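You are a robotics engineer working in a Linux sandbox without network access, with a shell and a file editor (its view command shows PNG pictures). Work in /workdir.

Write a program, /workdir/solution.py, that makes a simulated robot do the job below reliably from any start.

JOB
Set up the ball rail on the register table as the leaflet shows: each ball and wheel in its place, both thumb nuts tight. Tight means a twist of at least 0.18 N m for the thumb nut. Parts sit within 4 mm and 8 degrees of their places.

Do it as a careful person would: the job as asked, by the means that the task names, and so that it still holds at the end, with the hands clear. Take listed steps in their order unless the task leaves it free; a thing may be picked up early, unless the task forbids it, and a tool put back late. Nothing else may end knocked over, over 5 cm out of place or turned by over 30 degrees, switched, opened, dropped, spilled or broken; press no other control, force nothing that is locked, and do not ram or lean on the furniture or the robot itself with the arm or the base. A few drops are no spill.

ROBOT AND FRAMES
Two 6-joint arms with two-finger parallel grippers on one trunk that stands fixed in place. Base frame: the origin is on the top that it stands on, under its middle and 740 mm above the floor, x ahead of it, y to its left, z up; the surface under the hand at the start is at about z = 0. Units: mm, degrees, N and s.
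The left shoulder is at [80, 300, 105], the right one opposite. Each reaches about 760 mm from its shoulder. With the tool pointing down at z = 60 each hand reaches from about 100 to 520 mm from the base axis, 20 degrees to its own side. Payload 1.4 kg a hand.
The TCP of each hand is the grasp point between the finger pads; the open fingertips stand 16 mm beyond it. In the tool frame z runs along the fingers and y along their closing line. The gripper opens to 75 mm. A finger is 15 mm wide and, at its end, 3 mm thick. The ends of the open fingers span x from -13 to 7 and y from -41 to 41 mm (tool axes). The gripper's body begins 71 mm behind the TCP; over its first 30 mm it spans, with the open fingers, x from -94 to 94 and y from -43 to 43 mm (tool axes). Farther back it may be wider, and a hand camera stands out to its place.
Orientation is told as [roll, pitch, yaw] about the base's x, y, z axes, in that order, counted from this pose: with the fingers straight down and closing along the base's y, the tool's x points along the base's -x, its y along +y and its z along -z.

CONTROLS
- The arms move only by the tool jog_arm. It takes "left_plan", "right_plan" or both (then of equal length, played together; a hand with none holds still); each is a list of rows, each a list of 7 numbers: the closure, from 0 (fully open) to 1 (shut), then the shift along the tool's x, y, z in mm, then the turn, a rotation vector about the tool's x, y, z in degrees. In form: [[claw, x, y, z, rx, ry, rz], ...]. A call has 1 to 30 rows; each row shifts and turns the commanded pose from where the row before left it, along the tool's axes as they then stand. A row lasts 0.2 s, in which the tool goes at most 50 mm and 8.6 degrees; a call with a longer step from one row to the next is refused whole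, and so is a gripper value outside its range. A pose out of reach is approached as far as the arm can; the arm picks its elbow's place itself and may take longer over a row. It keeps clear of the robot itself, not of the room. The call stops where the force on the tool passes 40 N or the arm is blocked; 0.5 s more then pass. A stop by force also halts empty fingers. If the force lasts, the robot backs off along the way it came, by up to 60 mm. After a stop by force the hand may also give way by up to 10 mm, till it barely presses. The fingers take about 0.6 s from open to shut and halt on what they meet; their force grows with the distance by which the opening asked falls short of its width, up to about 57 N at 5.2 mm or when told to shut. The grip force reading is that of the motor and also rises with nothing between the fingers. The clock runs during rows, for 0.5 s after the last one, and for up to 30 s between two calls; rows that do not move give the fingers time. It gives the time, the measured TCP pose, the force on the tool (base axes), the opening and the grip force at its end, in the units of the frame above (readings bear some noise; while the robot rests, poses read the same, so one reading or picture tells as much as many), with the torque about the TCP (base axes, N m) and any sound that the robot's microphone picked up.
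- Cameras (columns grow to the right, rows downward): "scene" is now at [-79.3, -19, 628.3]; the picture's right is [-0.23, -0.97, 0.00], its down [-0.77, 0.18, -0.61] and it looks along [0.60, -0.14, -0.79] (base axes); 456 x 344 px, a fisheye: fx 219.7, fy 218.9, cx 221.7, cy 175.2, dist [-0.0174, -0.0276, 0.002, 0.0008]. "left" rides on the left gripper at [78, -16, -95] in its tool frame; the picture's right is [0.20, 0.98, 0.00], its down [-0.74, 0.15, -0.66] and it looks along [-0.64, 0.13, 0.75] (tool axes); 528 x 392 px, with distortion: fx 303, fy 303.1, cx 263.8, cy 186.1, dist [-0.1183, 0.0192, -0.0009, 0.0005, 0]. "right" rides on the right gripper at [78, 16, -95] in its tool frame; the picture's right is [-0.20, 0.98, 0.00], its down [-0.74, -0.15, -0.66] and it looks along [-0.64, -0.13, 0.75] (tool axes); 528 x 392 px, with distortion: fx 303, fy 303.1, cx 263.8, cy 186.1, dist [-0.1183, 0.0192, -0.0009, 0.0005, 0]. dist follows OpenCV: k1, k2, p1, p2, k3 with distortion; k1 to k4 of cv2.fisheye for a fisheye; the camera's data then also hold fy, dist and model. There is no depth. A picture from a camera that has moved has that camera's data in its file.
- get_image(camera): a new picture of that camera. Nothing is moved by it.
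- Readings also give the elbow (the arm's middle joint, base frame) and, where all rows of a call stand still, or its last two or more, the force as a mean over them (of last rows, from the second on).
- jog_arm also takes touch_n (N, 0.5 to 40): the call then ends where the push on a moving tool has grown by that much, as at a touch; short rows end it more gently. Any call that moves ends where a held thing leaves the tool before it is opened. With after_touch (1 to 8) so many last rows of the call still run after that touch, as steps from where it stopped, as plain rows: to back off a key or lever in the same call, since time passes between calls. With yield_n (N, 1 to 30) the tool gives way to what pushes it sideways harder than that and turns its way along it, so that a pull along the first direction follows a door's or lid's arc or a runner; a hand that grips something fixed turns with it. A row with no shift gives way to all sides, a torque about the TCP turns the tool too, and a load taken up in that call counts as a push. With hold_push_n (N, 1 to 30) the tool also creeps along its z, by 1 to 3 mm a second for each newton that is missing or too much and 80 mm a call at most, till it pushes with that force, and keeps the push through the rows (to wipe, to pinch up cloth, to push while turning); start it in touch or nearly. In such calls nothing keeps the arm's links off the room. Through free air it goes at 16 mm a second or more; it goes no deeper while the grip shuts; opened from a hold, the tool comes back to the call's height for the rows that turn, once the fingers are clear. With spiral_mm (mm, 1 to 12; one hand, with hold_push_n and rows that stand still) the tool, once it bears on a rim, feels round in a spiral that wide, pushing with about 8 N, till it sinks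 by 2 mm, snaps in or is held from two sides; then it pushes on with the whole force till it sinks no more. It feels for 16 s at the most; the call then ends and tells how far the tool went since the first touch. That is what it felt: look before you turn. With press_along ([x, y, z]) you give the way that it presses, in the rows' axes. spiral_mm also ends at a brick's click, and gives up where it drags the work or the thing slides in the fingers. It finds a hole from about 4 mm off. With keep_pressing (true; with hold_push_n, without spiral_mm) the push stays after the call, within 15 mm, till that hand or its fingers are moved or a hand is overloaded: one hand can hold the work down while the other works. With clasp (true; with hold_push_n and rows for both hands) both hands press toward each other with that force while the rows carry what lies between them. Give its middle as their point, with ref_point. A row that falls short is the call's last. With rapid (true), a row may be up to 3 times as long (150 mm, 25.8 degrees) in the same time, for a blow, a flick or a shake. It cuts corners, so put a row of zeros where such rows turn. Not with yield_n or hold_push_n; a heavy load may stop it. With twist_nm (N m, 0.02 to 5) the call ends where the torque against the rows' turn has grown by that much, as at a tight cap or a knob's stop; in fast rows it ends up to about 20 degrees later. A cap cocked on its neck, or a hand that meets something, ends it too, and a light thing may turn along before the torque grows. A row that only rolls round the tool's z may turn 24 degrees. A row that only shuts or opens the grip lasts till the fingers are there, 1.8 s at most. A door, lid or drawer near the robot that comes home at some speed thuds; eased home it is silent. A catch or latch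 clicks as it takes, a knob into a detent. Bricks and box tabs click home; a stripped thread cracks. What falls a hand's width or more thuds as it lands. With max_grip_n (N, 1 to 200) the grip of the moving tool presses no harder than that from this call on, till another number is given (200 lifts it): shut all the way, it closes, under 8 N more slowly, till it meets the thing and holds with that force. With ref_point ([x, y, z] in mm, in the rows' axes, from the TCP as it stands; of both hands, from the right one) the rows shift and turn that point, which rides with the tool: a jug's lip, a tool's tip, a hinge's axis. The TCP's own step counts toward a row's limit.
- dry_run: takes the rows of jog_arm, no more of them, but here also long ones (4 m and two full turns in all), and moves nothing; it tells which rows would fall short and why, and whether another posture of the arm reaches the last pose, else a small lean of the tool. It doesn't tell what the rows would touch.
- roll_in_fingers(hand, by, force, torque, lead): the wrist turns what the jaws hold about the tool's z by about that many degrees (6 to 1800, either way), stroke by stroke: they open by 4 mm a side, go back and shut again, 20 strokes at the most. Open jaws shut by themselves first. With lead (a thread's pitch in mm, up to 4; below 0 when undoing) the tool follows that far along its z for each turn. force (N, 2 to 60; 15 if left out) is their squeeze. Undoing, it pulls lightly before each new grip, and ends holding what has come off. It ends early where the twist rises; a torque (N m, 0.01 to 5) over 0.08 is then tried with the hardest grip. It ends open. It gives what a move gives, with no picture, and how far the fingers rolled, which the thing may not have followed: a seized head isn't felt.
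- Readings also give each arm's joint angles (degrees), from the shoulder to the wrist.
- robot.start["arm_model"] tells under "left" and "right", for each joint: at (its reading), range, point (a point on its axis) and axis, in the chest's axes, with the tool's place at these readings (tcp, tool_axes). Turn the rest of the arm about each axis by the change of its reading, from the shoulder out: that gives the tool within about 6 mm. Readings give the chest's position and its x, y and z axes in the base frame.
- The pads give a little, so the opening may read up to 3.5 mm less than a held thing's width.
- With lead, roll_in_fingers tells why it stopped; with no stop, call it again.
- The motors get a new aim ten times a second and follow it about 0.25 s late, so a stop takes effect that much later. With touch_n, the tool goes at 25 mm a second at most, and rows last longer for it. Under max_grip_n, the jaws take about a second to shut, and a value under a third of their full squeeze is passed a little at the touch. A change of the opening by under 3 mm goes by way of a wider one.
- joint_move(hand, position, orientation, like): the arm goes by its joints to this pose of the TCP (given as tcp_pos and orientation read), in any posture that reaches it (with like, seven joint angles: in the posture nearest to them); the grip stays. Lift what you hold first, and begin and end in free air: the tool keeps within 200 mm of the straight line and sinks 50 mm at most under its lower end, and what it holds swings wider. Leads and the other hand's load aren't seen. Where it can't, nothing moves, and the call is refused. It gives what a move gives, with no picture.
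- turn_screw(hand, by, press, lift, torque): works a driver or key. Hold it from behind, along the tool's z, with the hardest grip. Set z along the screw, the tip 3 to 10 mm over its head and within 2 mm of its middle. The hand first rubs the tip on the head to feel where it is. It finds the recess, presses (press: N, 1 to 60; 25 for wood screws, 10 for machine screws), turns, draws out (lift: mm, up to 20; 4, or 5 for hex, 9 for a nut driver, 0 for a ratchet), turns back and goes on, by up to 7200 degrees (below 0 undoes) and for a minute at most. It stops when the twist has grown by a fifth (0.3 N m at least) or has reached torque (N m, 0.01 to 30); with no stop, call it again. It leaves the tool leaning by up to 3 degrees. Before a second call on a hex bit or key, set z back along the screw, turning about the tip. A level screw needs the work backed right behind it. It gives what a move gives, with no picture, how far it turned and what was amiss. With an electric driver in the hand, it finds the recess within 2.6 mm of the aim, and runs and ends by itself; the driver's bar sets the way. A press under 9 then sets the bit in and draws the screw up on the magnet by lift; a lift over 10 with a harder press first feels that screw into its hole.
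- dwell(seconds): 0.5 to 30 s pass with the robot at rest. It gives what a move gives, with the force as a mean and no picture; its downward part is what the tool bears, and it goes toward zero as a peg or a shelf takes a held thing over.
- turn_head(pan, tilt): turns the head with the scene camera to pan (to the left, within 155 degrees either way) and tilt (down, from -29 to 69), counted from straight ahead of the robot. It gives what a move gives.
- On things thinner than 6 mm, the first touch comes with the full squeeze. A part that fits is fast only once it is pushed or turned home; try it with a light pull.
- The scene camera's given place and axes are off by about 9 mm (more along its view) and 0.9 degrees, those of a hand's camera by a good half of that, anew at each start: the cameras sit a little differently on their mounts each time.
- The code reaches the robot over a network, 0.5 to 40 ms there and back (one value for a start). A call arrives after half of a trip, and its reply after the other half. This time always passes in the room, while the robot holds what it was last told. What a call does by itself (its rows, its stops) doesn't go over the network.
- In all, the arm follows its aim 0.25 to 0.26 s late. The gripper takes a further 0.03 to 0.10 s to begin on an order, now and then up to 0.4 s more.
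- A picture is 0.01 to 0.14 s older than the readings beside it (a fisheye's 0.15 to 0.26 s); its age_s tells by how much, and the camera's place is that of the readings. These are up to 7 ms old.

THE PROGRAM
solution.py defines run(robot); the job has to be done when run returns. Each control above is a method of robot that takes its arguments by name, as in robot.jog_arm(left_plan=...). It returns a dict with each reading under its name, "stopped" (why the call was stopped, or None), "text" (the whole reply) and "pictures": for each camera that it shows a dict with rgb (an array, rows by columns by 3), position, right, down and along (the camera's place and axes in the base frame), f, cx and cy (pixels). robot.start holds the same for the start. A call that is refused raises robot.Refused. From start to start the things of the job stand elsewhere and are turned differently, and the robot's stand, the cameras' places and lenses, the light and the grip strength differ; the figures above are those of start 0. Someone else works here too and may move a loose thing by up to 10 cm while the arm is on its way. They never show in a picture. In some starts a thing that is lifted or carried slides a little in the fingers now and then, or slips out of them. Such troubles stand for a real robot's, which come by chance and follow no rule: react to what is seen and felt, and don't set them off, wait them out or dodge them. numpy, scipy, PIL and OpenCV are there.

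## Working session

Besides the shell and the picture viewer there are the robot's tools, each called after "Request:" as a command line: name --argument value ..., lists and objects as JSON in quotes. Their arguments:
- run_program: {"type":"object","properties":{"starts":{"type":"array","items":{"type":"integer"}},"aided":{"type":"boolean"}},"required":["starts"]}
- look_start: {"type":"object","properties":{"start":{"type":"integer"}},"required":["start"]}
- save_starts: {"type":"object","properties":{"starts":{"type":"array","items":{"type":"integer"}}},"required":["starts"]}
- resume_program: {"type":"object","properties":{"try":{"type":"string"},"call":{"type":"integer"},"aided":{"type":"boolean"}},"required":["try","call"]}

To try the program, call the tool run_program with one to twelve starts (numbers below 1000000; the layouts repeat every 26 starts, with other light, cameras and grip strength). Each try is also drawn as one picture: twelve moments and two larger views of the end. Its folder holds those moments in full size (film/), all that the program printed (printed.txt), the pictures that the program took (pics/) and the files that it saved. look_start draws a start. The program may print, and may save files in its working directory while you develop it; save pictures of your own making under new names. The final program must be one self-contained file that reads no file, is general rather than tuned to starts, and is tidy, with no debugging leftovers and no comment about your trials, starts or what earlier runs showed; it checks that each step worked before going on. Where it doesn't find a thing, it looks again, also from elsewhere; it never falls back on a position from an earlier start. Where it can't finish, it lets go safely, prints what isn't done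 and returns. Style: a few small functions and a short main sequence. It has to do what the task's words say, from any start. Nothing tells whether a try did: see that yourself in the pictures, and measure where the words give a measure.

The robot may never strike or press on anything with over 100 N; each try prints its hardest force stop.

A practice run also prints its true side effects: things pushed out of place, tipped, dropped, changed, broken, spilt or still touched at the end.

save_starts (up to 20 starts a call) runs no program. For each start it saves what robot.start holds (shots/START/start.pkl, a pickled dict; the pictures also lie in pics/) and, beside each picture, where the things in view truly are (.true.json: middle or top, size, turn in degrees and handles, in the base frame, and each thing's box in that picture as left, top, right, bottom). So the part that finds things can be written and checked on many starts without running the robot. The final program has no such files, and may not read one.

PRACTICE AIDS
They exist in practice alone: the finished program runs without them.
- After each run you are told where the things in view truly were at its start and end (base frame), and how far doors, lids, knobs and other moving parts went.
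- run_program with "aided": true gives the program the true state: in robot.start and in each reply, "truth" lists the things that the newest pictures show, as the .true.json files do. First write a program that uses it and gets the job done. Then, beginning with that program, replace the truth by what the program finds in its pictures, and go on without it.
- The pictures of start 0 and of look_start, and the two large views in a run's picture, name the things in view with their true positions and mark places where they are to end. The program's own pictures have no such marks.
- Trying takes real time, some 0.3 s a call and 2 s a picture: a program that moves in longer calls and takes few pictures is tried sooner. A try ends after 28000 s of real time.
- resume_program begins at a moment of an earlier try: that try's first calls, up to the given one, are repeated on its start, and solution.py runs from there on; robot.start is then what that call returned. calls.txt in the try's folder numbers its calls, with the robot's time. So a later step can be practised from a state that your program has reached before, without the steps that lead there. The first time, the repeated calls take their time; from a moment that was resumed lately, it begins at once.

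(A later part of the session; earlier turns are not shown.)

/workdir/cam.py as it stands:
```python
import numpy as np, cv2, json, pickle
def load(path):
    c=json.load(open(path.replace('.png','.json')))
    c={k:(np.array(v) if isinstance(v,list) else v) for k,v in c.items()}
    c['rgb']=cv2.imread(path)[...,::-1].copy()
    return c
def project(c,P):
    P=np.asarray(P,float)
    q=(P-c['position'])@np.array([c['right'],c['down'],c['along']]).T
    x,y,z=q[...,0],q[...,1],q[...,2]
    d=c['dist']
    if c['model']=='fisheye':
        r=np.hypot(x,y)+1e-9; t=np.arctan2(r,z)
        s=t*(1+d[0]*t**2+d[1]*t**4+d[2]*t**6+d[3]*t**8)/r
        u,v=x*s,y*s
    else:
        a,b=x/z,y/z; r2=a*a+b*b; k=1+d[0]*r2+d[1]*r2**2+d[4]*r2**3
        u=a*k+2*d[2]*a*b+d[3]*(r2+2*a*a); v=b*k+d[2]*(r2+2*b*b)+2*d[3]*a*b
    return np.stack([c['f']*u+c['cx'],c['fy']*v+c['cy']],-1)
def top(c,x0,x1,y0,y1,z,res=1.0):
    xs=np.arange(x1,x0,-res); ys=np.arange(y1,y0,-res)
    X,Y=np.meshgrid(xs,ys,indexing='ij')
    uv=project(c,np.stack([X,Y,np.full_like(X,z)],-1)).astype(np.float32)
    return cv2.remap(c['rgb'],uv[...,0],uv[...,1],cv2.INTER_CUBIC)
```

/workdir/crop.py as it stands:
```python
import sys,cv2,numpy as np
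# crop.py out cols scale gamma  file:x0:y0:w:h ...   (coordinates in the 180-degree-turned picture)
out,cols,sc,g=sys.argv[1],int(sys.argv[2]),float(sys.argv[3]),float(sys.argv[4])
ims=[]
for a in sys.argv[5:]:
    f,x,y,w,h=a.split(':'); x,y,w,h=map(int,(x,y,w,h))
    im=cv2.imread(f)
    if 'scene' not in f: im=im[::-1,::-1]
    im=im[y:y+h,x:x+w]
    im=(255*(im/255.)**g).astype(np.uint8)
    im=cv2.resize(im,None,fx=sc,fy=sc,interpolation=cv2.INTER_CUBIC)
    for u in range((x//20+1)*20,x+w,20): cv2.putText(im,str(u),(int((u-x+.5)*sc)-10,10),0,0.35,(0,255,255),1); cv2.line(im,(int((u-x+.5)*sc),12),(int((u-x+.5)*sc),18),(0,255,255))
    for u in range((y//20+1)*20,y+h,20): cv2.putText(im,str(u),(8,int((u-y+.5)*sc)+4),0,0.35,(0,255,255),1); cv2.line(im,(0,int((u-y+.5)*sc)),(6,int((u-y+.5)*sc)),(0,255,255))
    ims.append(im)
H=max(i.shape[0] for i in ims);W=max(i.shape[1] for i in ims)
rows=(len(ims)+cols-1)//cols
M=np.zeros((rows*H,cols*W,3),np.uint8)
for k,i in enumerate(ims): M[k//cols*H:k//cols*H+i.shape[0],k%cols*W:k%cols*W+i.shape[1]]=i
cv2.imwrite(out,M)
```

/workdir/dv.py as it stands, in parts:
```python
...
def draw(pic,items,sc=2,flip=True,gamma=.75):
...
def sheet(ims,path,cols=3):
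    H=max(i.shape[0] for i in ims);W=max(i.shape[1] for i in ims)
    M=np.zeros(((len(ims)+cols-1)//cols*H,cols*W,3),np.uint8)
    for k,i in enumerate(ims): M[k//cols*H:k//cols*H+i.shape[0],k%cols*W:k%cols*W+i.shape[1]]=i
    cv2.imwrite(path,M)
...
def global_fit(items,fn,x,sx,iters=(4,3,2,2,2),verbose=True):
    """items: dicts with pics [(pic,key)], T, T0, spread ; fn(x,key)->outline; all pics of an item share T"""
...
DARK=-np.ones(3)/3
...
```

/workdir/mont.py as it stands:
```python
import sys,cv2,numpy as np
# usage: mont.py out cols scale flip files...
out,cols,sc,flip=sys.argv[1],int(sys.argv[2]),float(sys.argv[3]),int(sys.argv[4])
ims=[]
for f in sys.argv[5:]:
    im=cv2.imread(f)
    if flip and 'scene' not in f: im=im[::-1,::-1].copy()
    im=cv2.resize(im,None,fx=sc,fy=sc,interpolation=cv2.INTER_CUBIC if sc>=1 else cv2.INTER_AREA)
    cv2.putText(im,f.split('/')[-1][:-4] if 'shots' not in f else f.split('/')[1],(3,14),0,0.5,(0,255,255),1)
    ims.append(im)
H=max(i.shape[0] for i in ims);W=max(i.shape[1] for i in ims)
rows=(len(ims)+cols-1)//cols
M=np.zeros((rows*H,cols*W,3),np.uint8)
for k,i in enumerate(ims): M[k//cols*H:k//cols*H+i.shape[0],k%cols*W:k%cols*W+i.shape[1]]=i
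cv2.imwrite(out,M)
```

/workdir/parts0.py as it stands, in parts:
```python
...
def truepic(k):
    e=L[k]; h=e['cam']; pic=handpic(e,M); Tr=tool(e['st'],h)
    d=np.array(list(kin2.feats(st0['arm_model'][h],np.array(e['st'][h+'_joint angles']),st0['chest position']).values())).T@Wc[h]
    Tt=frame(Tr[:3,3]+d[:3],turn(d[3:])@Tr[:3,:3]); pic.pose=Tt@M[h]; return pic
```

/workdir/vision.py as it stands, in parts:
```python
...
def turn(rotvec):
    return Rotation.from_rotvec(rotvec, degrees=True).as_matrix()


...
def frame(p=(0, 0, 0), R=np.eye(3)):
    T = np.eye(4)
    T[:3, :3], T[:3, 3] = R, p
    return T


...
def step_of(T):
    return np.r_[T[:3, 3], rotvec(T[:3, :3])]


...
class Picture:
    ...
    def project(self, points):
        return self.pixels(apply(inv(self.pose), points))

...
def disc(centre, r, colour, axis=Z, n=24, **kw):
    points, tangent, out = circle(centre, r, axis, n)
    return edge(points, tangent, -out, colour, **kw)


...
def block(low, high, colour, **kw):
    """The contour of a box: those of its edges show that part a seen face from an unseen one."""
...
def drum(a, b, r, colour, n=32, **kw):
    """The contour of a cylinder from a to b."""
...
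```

View /workdir/v/a.png

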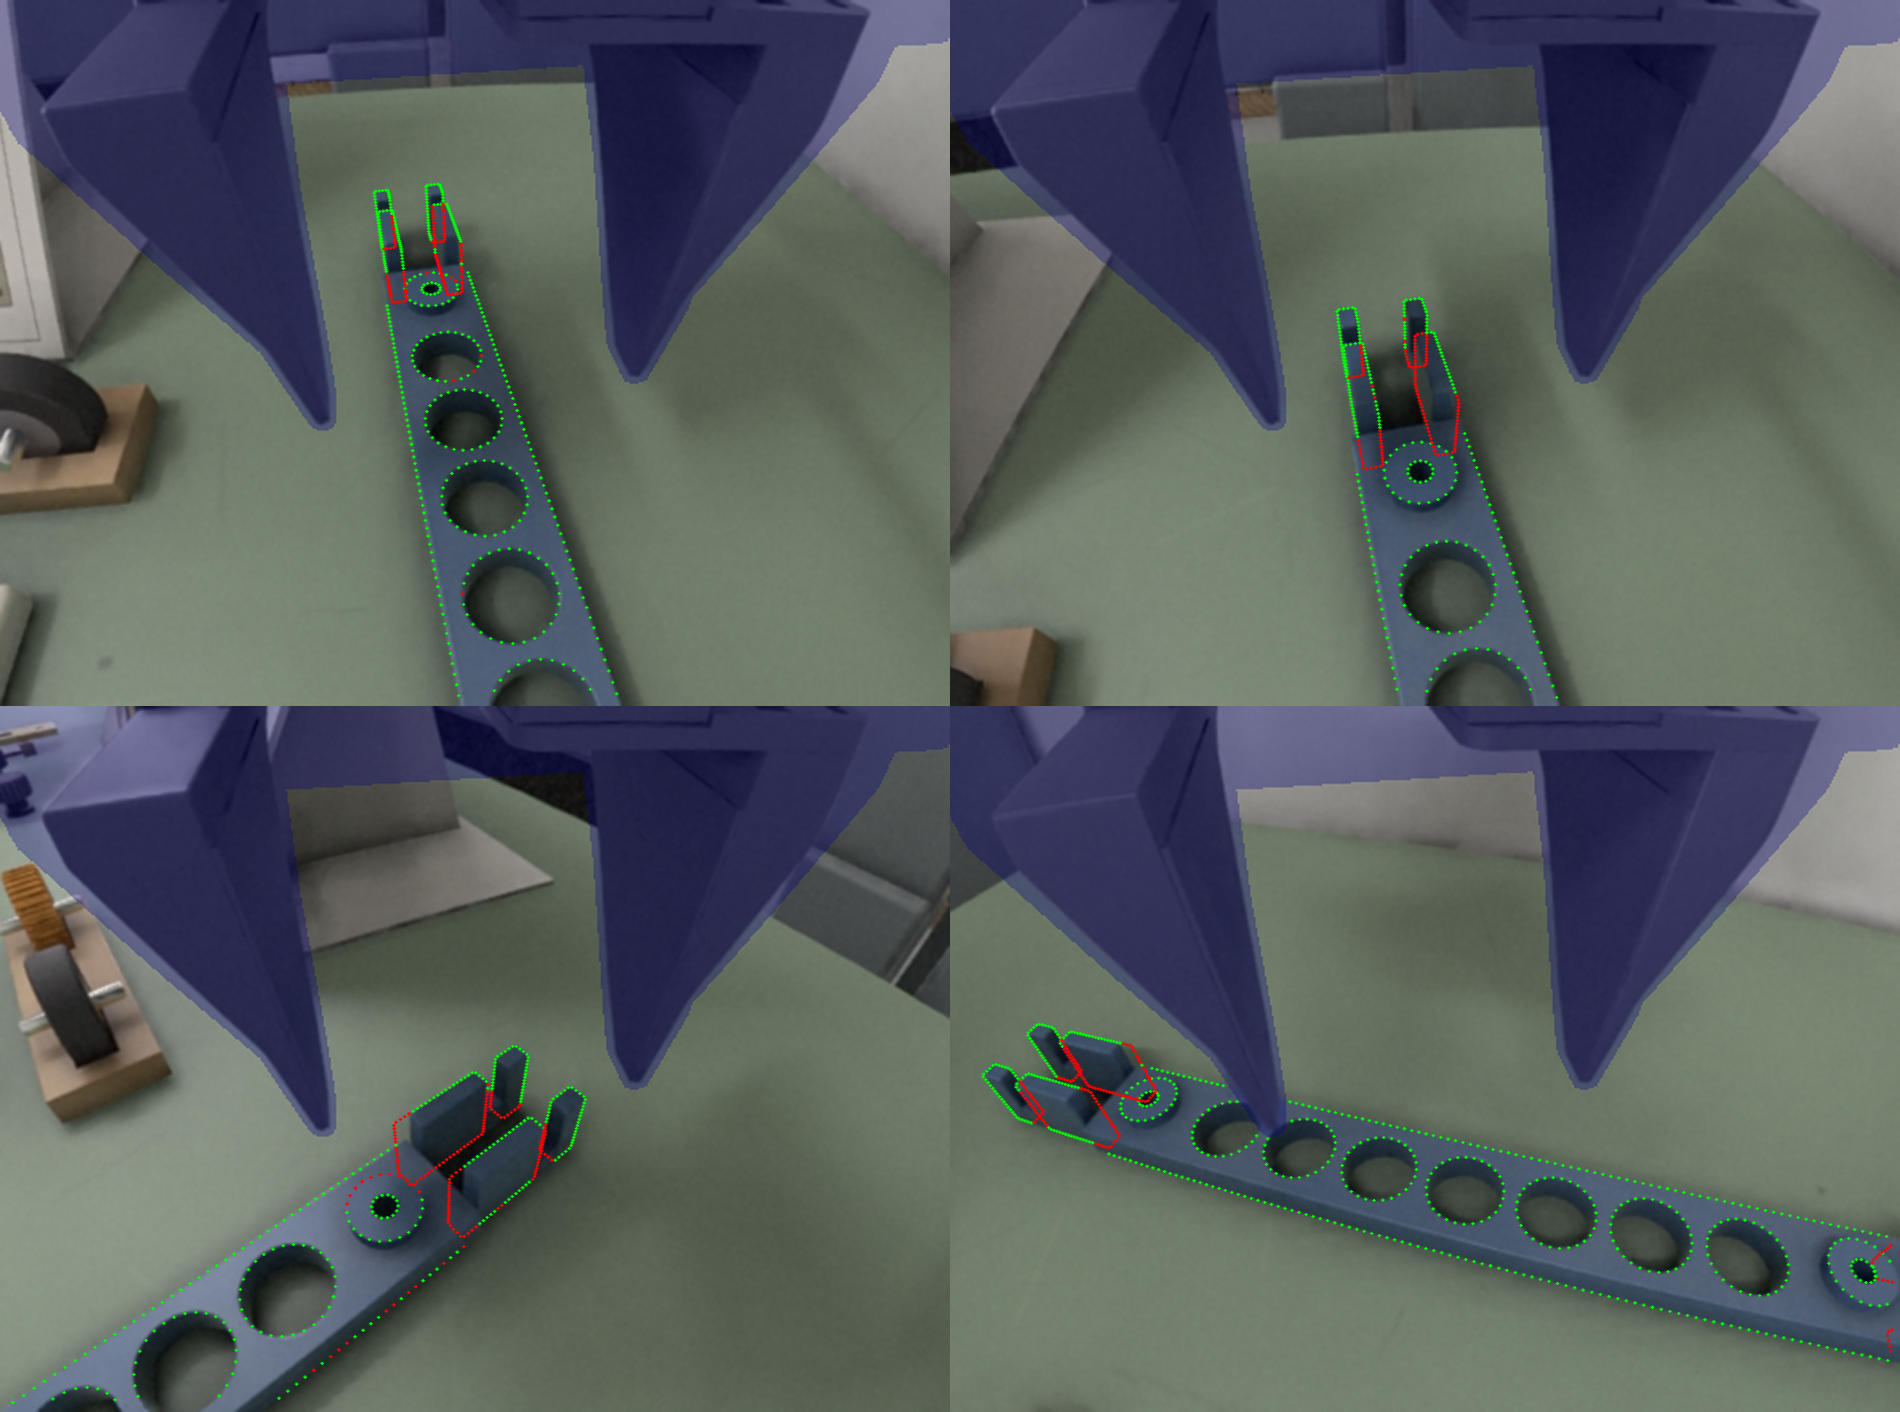

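```bash
cd /workdir && P=runs/004_start0/pics; python3 crop.py v/b.png 3 5 0.6 $P/015_right.png:215:175:125:120 $P/019_right.png:10:165:125:120 $P/012_right.png:190:155:125:120 $P/077_left.png:380:275:125:110 $P/056_right.png:145:205:125:110 $P/060_right.png:200:170:125:110
```

```text
(no output)
```

View /workdir/v/b.png

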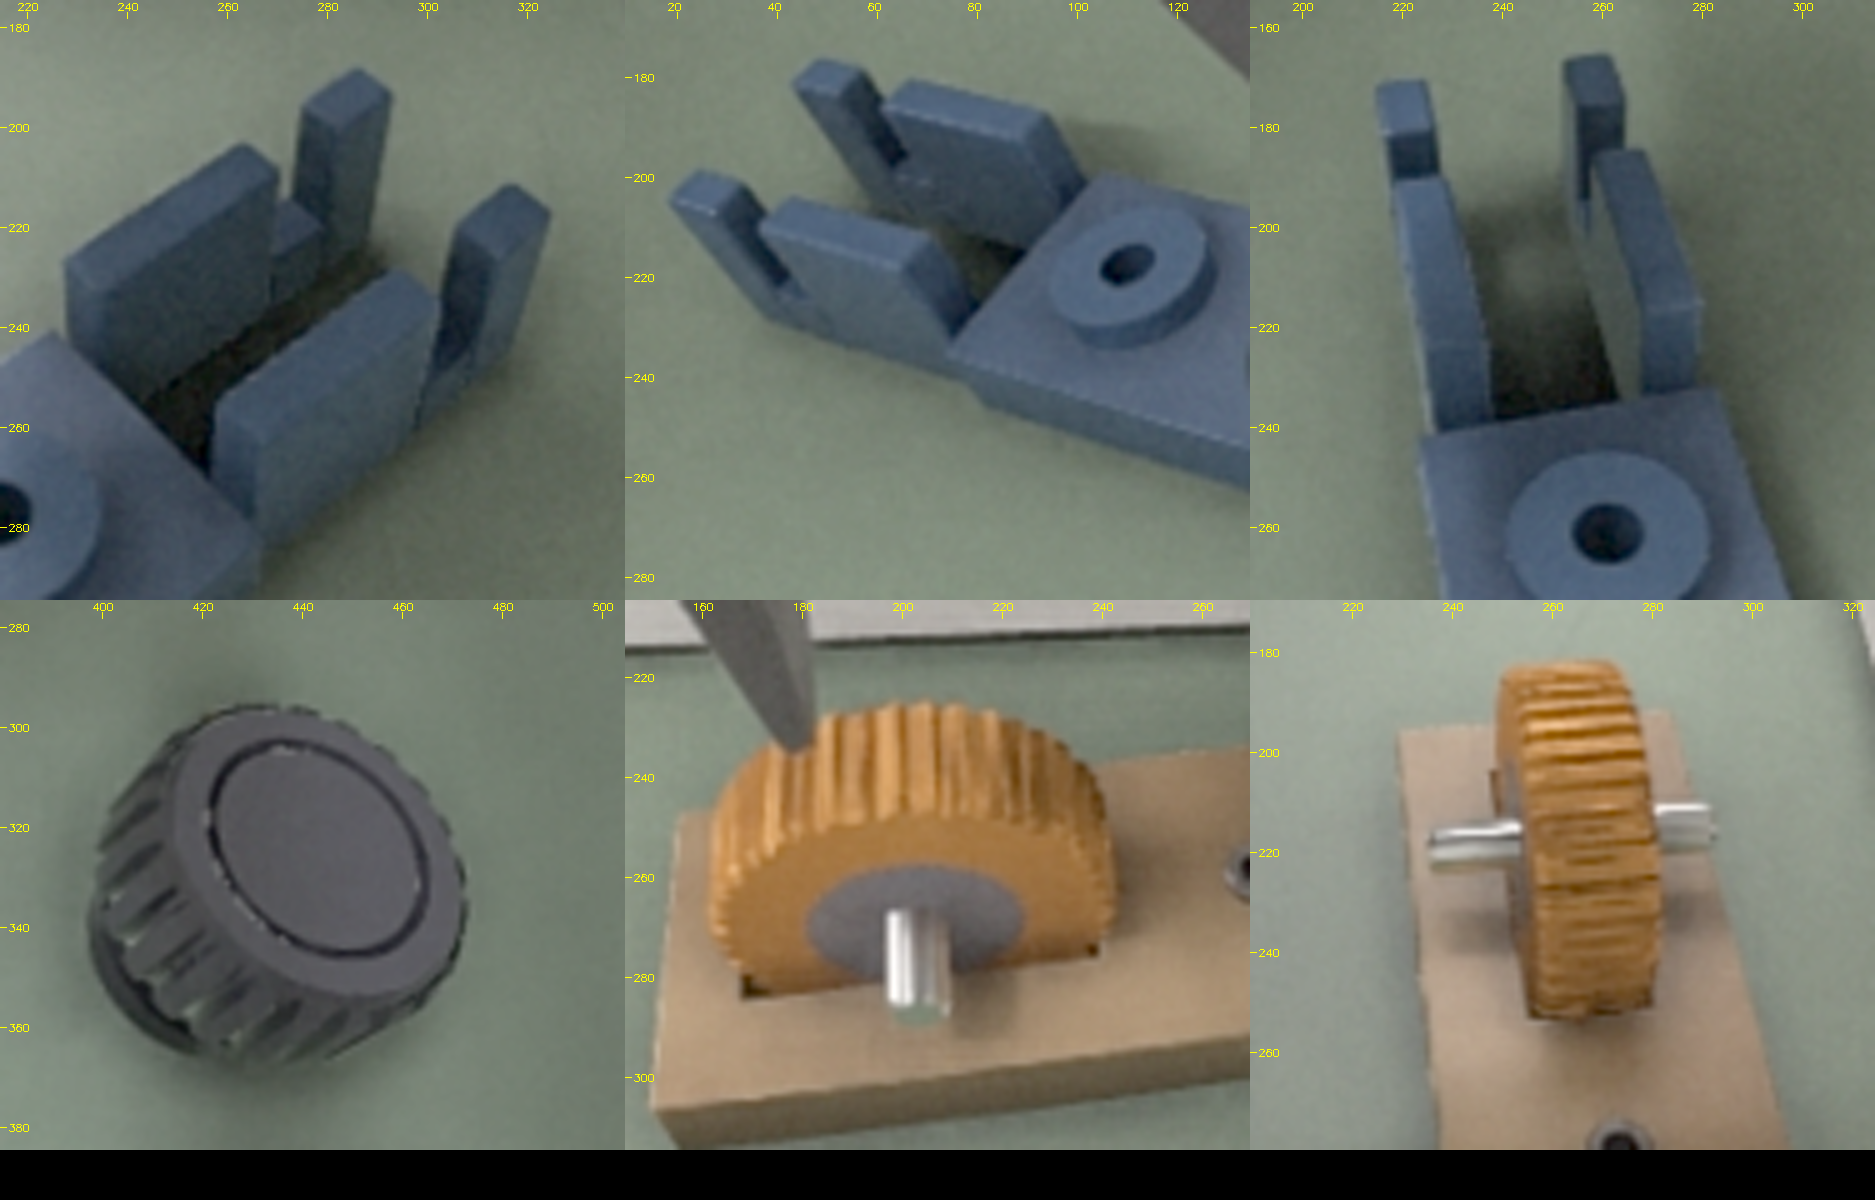

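```bash
cd /workdir && cat > rail1.py <<'EOF'
from parts0 import *
BLUE=np.array([0,-1,1.]); LIGHT=-DARK; YELLOW=np.array([.5,.5,-1]); ORANGE=np.array([1,-.5,-.5]); STEEL=np.array([-1,-1,2.])
def run(P,fn,T0,ks,spread,sx=None,px=24,out=None,iters=(5,4,3,3,2,2,2)):
    names=list(P); x=list(P.values())
    def f(x,key=None):
        globals().update(zip(names,x)); return fn()
    its=[]; o=f(x)
    for k in ks:
        if isinstance(k,tuple): k,T0=k
        pic=truepic(k); T,sh=fit(pic,o,T0,spread,px,0); print(k,step_of(inv(T0)@T),round(sh,2))
        its.append(dict(pics=[(pic,None)],T=T,T0=T0,spread=spread))
    x=global_fit(its,f,x,[(sx or {}).get(n,3) for n in names],iters,False)
    print({n:round(float(v),2) for n,v in zip(names,x)})
    ims=[]
    for i in its:
        print(step_of(inv(i['T0'])@i['T']))
        pic=i['pics'][0][0]; im=draw(pic,[(f(x),i['T'])],3,flip=False); u,v=np.clip(pic.project(i['T'][:3,3]),[70,70],[458,322]).astype(int)*3
        ims.append(im[v-210:v+210,u-210:u+210][::-1,::-1])
    return ims
def rail():
    parts=[block((-bx,-by,0),(bx,by,bz),BLUE,spacing=2.513)]
    parts=[o[np.abs(o[:,1,0])>.5] for o in parts]
    for k in range(-3,4): parts.append(disc((k*pp,0,bz),pr,DARK,n=28))
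    for s in (1,-1):
        parts.append(disc((s*hx,0,bh),hr,DARK,n=14))
        parts.append(disc((s*hx,0,bh),br,LIGHT,n=24,weight=.3))
        for t in (1,-1):
            for a,b in ((f0,f1),(f2,f3)):
                lo,hi=np.sort([[s*a,t*fi,12],[s*b,t*fo,fz]],0)
                o=block(lo,hi,BLUE,spacing=1.513,weight=.7); parts.append(o[o[:,0,2]>12.01])
    return np.concatenate(parts)
def keeper():
    parts=[block((-kx,-ky,kz0),(kx,ky,kz),YELLOW,spacing=2.513)]
    for k in range(-3,4): parts.append(disc((k*pp,0,kz),pr,DARK,n=24))
    for s in (1,-1): parts.append(disc((s*hx,0,kz),hr,DARK,n=14))
    return np.concatenate(parts)
def nut():
    o=drum((0,0,k0),(0,0,k1),kr,DARK)
    b=drum((0,0,0),(0,0,b1),br,DARK)[:32]
    return np.concatenate([o,disc((0,0,k1),gr,DARK,weight=.01)])
def wheel(c):
    return np.concatenate([drum((-ww,0,0),(ww,0,0),wr,c,n=48)]+[rod((s*(ww+3),0,0),(s*al,0,0),ar,STEEL,weight=.5) for s in (1,-1)])
if __name__=='__main__':
  ims=[]
  run(dict(bx=136,by=17,bz=12,pr=12,pp=28,br=10,bh=17,hr=3.5,hx=115,f0=136,f1=161,f2=171,f3=179,fi=9,fo=15,fz=26),rail,frame((288,-379,0),turn([0,0,4.0])),(1,2,3,4,5,20),[3,3,1,.5,.5,1],dict(hx=.01,pp=.01,fz=.01))
  ims+=run(dict(kx=128,ky=15,kz0=0,kz=6,pp=28,pr=9,hx=115,hr=3.5),keeper,frame((285,240,12)),(21,22,23,27,30),[5,5,3,1,1,2],dict(kz=.01,pp=.01))[:4]
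  A,B=frame((349,155,0)),frame((358,62,0))
  ims+=run(dict(k0=12,k1=26,kr=13.5,b1=12,br=9,gr=9),nut,None,[(21,A),(22,A),(23,A),(23,B),(24,A),(24,B),(27,A),(17,B)],[3,3,1,.5,.5,.1],dict(k1=.01),px=12)[:8]
  ims+=run(dict(ww=7,wr=22,al=18,ar=3),lambda: wheel(ORANGE),frame((353,-161,22)),(4,16,17,20),[3,3,1,.1,2,2],px=8)[:4]
  ims+=run(dict(ww=7,wr=22,al=18,ar=3),lambda: wheel(DARK),frame((353,-241,22)),(1,4,16,17),[3,3,1,.1,2,2],px=8)[:4]
  sheet(ims,'v/a.png',4)
EOF
python3 rail1.py
```

```text
1 [ 0.22 -0.56 -1.41 -0.32  0.24  0.02] 0.88
2 [-0.14  0.28 -1.43 -0.4   0.14  0.15] 0.84
3 [ 0.18  0.71 -0.97 -0.33  0.53  0.23] 0.8
4 [-0.49 -0.32 -1.15 -0.33  0.66  0.56] 0.76
5 [-0.7  -0.02 -0.88  0.74  0.38 -0.01] 0.88
20 [-0.95 -0.8  -1.97  0.28  0.58 -0.02] 0.87
sd [3.   0.02 0.09 0.01 0.01 0.06 0.11 0.04 0.01 0.16 0.19 0.26 0.21 0.05 0.05 0.01]
{'bx': 136.0, 'by': 16.88, 'bz': 11.65, 'pr': 11.86, 'pp': 28.01, 'br': 9.99, 'bh': 16.89, 'hr': 3.51, 'hx': 115.0, 'f0': 135.25, 'f1': 160.12, 'f2': 169.52, 'f3': 178.16, 'fi': 8.59, 'fo': 14.63, 'fz': 26.0}
[-0.16 -0.43 -0.24 -0.22  0.39  0.01]
[-0.5   0.38 -0.35 -0.39  0.37  0.15]
[-0.08  0.75 -0.02 -0.16  0.56  0.26]
[-0.46  0.05 -0.98  0.26  0.31  0.24]
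[-0.68 -0.01 -0.4  -0.06  0.35  0.04]
[-1.38 -0.53 -0.9  -0.2   0.83 -0.11]
21 [-2.25 -0.78 -1.15 -0.02 -0.29 -0.04] 0.71
22 [-1.38  0.44 -2.36  0.08 -0.89  0.01] 0.74
23 [-2.11 -0.42 -0.82  0.5   0.29  0.01] 0.67
27 [ 1.   -0.23 -0.03  0.4   0.08 -0.05] 0.68
30 [ 0.58 -0.31 -1.53  0.09  0.6   0.11] 0.72
sd [0.17 0.03 0.1  0.01 0.01 0.02 0.16 0.08]
{'kx': 127.98, 'ky': 14.97, 'kz0': -0.25, 'kz': 6.0, 'pp': 28.0, 'pr': 7.81, 'hx': 115.0, 'hr': 3.55}
[-1.06 -0.85 -0.67  0.2   0.41  0.05]
[-0.46  0.2  -0.84  0.74  0.26  0.19]
[-0.8  -0.34 -0.86  0.3   0.21 -0.04]
[ 0.04  0.66 -0.77  0.46 -0.03 -0.12]
[-0.71 -0.3  -1.29 -0.6   0.23  0.17]
21 [-2.89  0.64 -0.03 -0.03 -0.01  0.  ] 0.73
22 [-1.57  2.59  0.22 -0.08 -0.01  0.  ] 0.72
23 [-2.62 -1.16  0.22  0.05 -0.03  0.  ] 0.78
23 [-2.15  0.5  -0.52 -0.02 -0.01 -0.  ] 0.75
24 [-1.25 -0.21 -0.49  0.01 -0.07 -0.  ] 0.7
24 [-1.61  1.25 -0.18 -0.07  0.01 -0.  ] 0.72
27 [-2.86 -0.39 -0.06 -0.01 -0.12 -0.  ] 0.7
17 [ 0.54 -0.13  0.15  0.   -0.01 -0.  ] 0.54
sd [0.21 0.01 0.04 3.   3.   0.58]
{'k0': 12.1, 'k1': 26.0, 'kr': 13.52, 'b1': 12.0, 'br': 9.0, 'gr': 8.87}
[-2.91  0.65 -0.03 -0.02 -0.03 -0.  ]
[-1.5   2.5   0.09 -0.15 -0.04  0.  ]
[-2.58 -1.13  0.11  0.07 -0.06  0.  ]
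[-2.07  0.44 -0.67 -0.07  0.   -0.  ]
[-1.13 -0.22 -0.73 -0.04 -0.11 -0.  ]
[-1.53  1.15 -0.35 -0.12  0.03  0.  ]
[-2.8  -0.37 -0.09  0.01 -0.19 -0.  ]
[ 0.5  -0.3   0.16  0.01 -0.03  0.  ]
4 [-0.89 -1.24 -0.47 -0.    1.5   1.2 ] 0.58
16 [-0.15 -0.12 -0.47  0.02 -3.08 -3.07] 0.48
17 [-0.    0.38 -0.79  0.   -1.45 -0.12] 0.62
20 [-2.21 -3.06 -0.98 -0.01  0.21 -4.12] 0.48
sd [0.17 0.11 3.   0.13]
{'ww': 6.0, 'wr': 21.85, 'al': 18.0, 'ar': 2.35}
[-0.86 -0.7  -0.44 -0.    0.7  -1.71]
[-0.94 -0.17  0.63  0.   -0.25 -1.83]
[-0.02  0.7  -0.81 -0.    1.38  1.91]
[-2.24 -2.96 -0.25 -0.01  1.22 -1.66]
1 [ 0.65 -1.11 -1.17 -0.   -1.02 -2.67] 0.67
4 [-0.25  0.77  0.27  0.    0.45  0.01] 0.72
16 [ 0.35 -0.14 -1.39  0.   -1.82  2.09] 0.52
17 [-0.31  0.27 -0.27 -0.   -0.28  0.95] 0.63
sd [0.14 0.1  3.   0.09]
{'ww': 6.09, 'wr': 21.69, 'al': 18.0, 'ar': 2.34}
[-0.08 -1.89  0.16  0.    0.88 -0.22]
[-0.28  1.16 -0.88  0.   -1.79 -2.19]
[-0.46  0.5  -0.02 -0.    0.23 -0.04]
[-0.4   0.12  0.52  0.    2.49  0.96]
```

View /workdir/v/a.png

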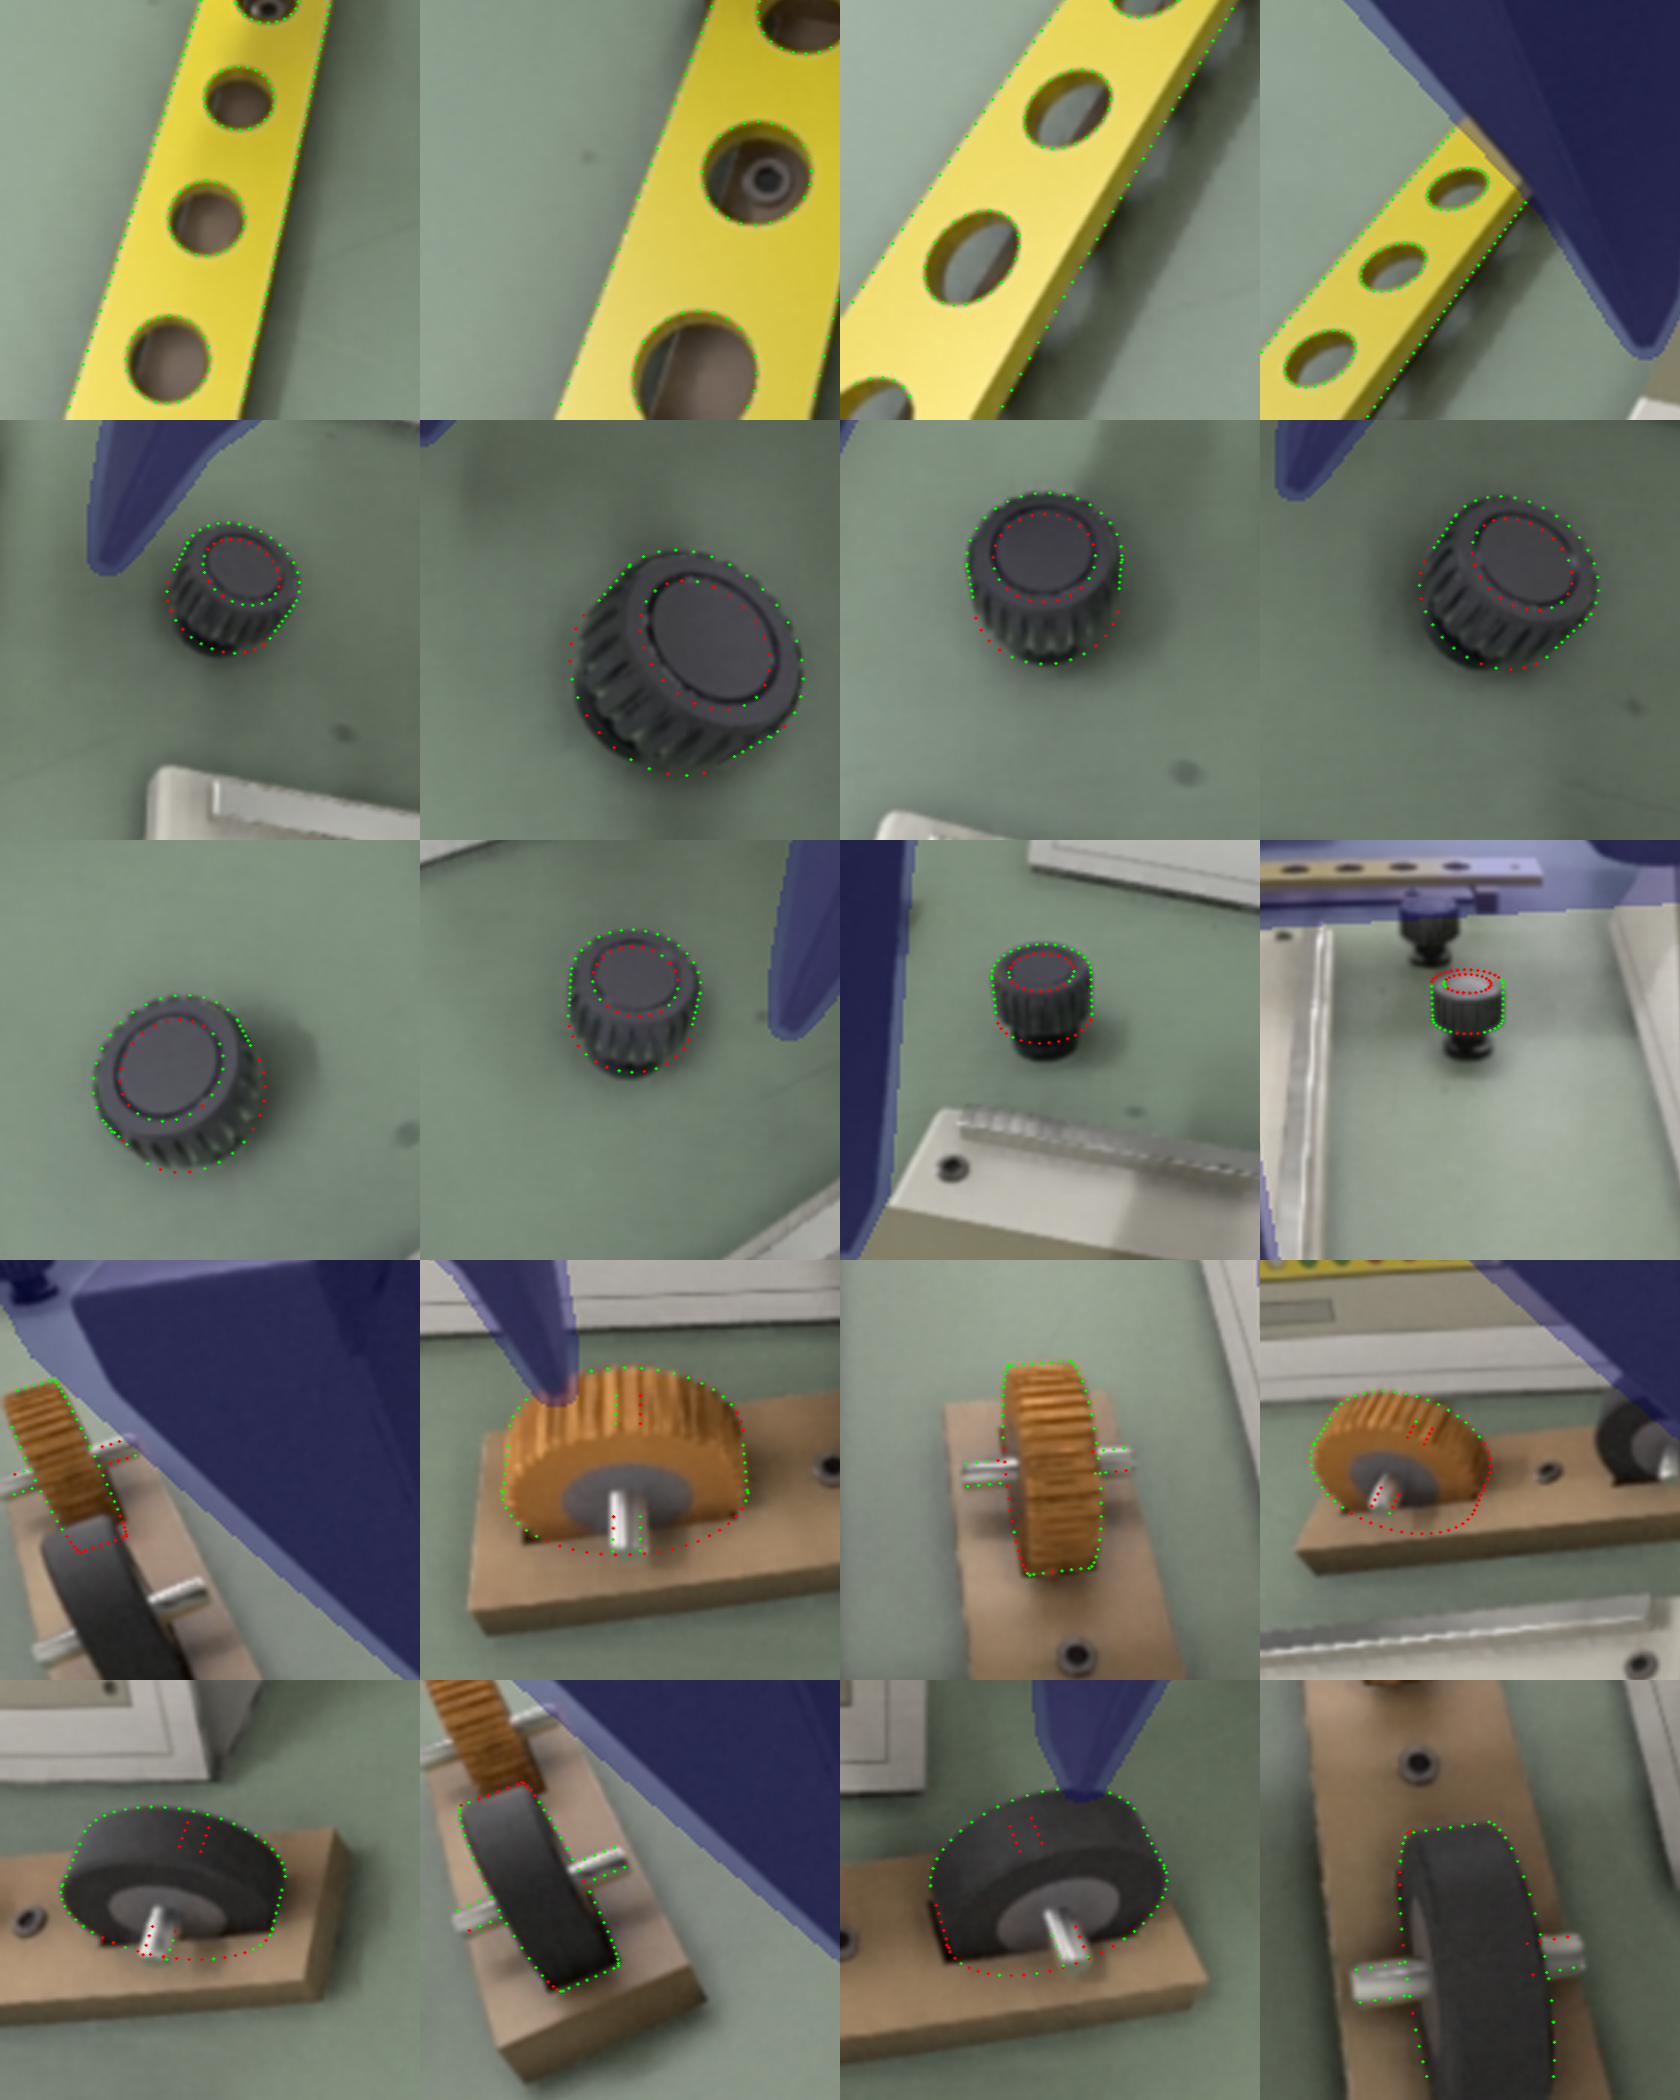

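```bash
cd /workdir && P=runs/004_start0/pics; python3 mont.py v/a.png 2 1.6 1 $P/063_right.png $P/066_right.png $P/097_left.png $P/101_left.png; python3 - <<'EOF'
import pickle,numpy as np,json,glob
st=pickle.load(open('/workdir/shots/0/start.pkl','rb'))
print(st.keys()); print(st['arm_model']['right'])
for s in (0,3,7,12):
  for t in json.load(open(glob.glob(f'/workdir/shots/{s}/pics/*scene*.true.json')[0]))['things']:
    if 'leaflet' in t['name']: print(s,t)
EOF
python3 - <<'EOF'
import sys; sys.path.insert(0,'/workdir')
import cam,pickle,numpy as np,cv2
ims=[]
for s in range(0,20,2):
    c=pickle.load(open(f'/workdir/shots/{s}/start.pkl','rb'))['pictures']['scene']; c={k:(np.array(v) if isinstance(v,list) else v) for k,v in c.items()}
    ims.append(cam.top(c,0,700,-620,620,10,2.0)[...,::-1])
ims=ims[:9]
cv2.imwrite('/workdir/v/b.png',np.vstack([np.hstack(ims[i:i+3]) for i in (0,3,6)]))
EOF
```

```text
dict_keys(['stopped', 'text', 'time', 'left_tcp_pos', 'left_orientation', 'left_ft_force', 'left_moment', 'left_width', 'left_grip_force', 'left_joint angles', 'left_elbow', 'right_tcp_pos', 'right_orientation', 'right_ft_force', 'right_moment', 'right_width', 'right_grip_force', 'right_joint angles', 'right_elbow', 'chest position', 'chest axes', 'head pan, tilt', 'pictures', 'arm_model'])
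{'at': [0.33, 26.06, 0.0, 73.21, 82.81, 89.95, 0.4], 'range': [[-148.0, 173.0], [-88.0, 118.0], [0.0, 0.0], [2.0, 175.0], [-88.0, 88.0], [2.0, 178.0], [-118.0, 118.0]], 'point': [[60.0, -300.0, -40.9], [80.0, -299.9, 0.0], [80.0, -299.9, 0.0], [196.0, -299.2, 237.2], [447.4, -297.8, 257.0], [484.2, -297.6, 181.6], [443.5, -297.8, 147.7]], 'axis': [[0.0, 0.0, 1.0], [-0.0057, 1.0, 0.0], [0.0, 0.0, 0.0], [-0.0057, 1.0, 0.0], [-0.0057, 1.0, 0.0], [-0.9993, -0.0057, 0.0362], [-0.0362, 0.0007, -0.9993]], 'slides': [False, False, False, False, False, False, False], 'tcp': [394.8, -297.6, 18.4], 'tool_axes': [[-0.9993, 0.0013, 0.0362], [0.0013, 1.0, 0.0006], [-0.0362, 0.0007, -0.9993]]}
0 {'name': 'leaflet', 'centre': [515.0, -30.0, 133.0], 'size': [420.0, 193.0, 265.0], 'yaw': -96.0, 'tilt': 0, 'foot_top_z': [0.0, 265.0], 'box': [122, 92, 248, 183]}
3 {'name': 'leaflet', 'centre': [520.0, -62.0, 133.0], 'size': [420.0, 193.0, 265.0], 'yaw': -84.0, 'tilt': 0, 'foot_top_z': [0.0, 265.0], 'box': [193, 23, 336, 112]}
12 {'name': 'leaflet', 'centre': [515.0, -56.0, 133.0], 'size': [420.0, 193.0, 265.0], 'yaw': -87.0, 'tilt': 0, 'foot_top_z': [0.0, 265.0], 'box': [135, 14, 288, 109]}
```

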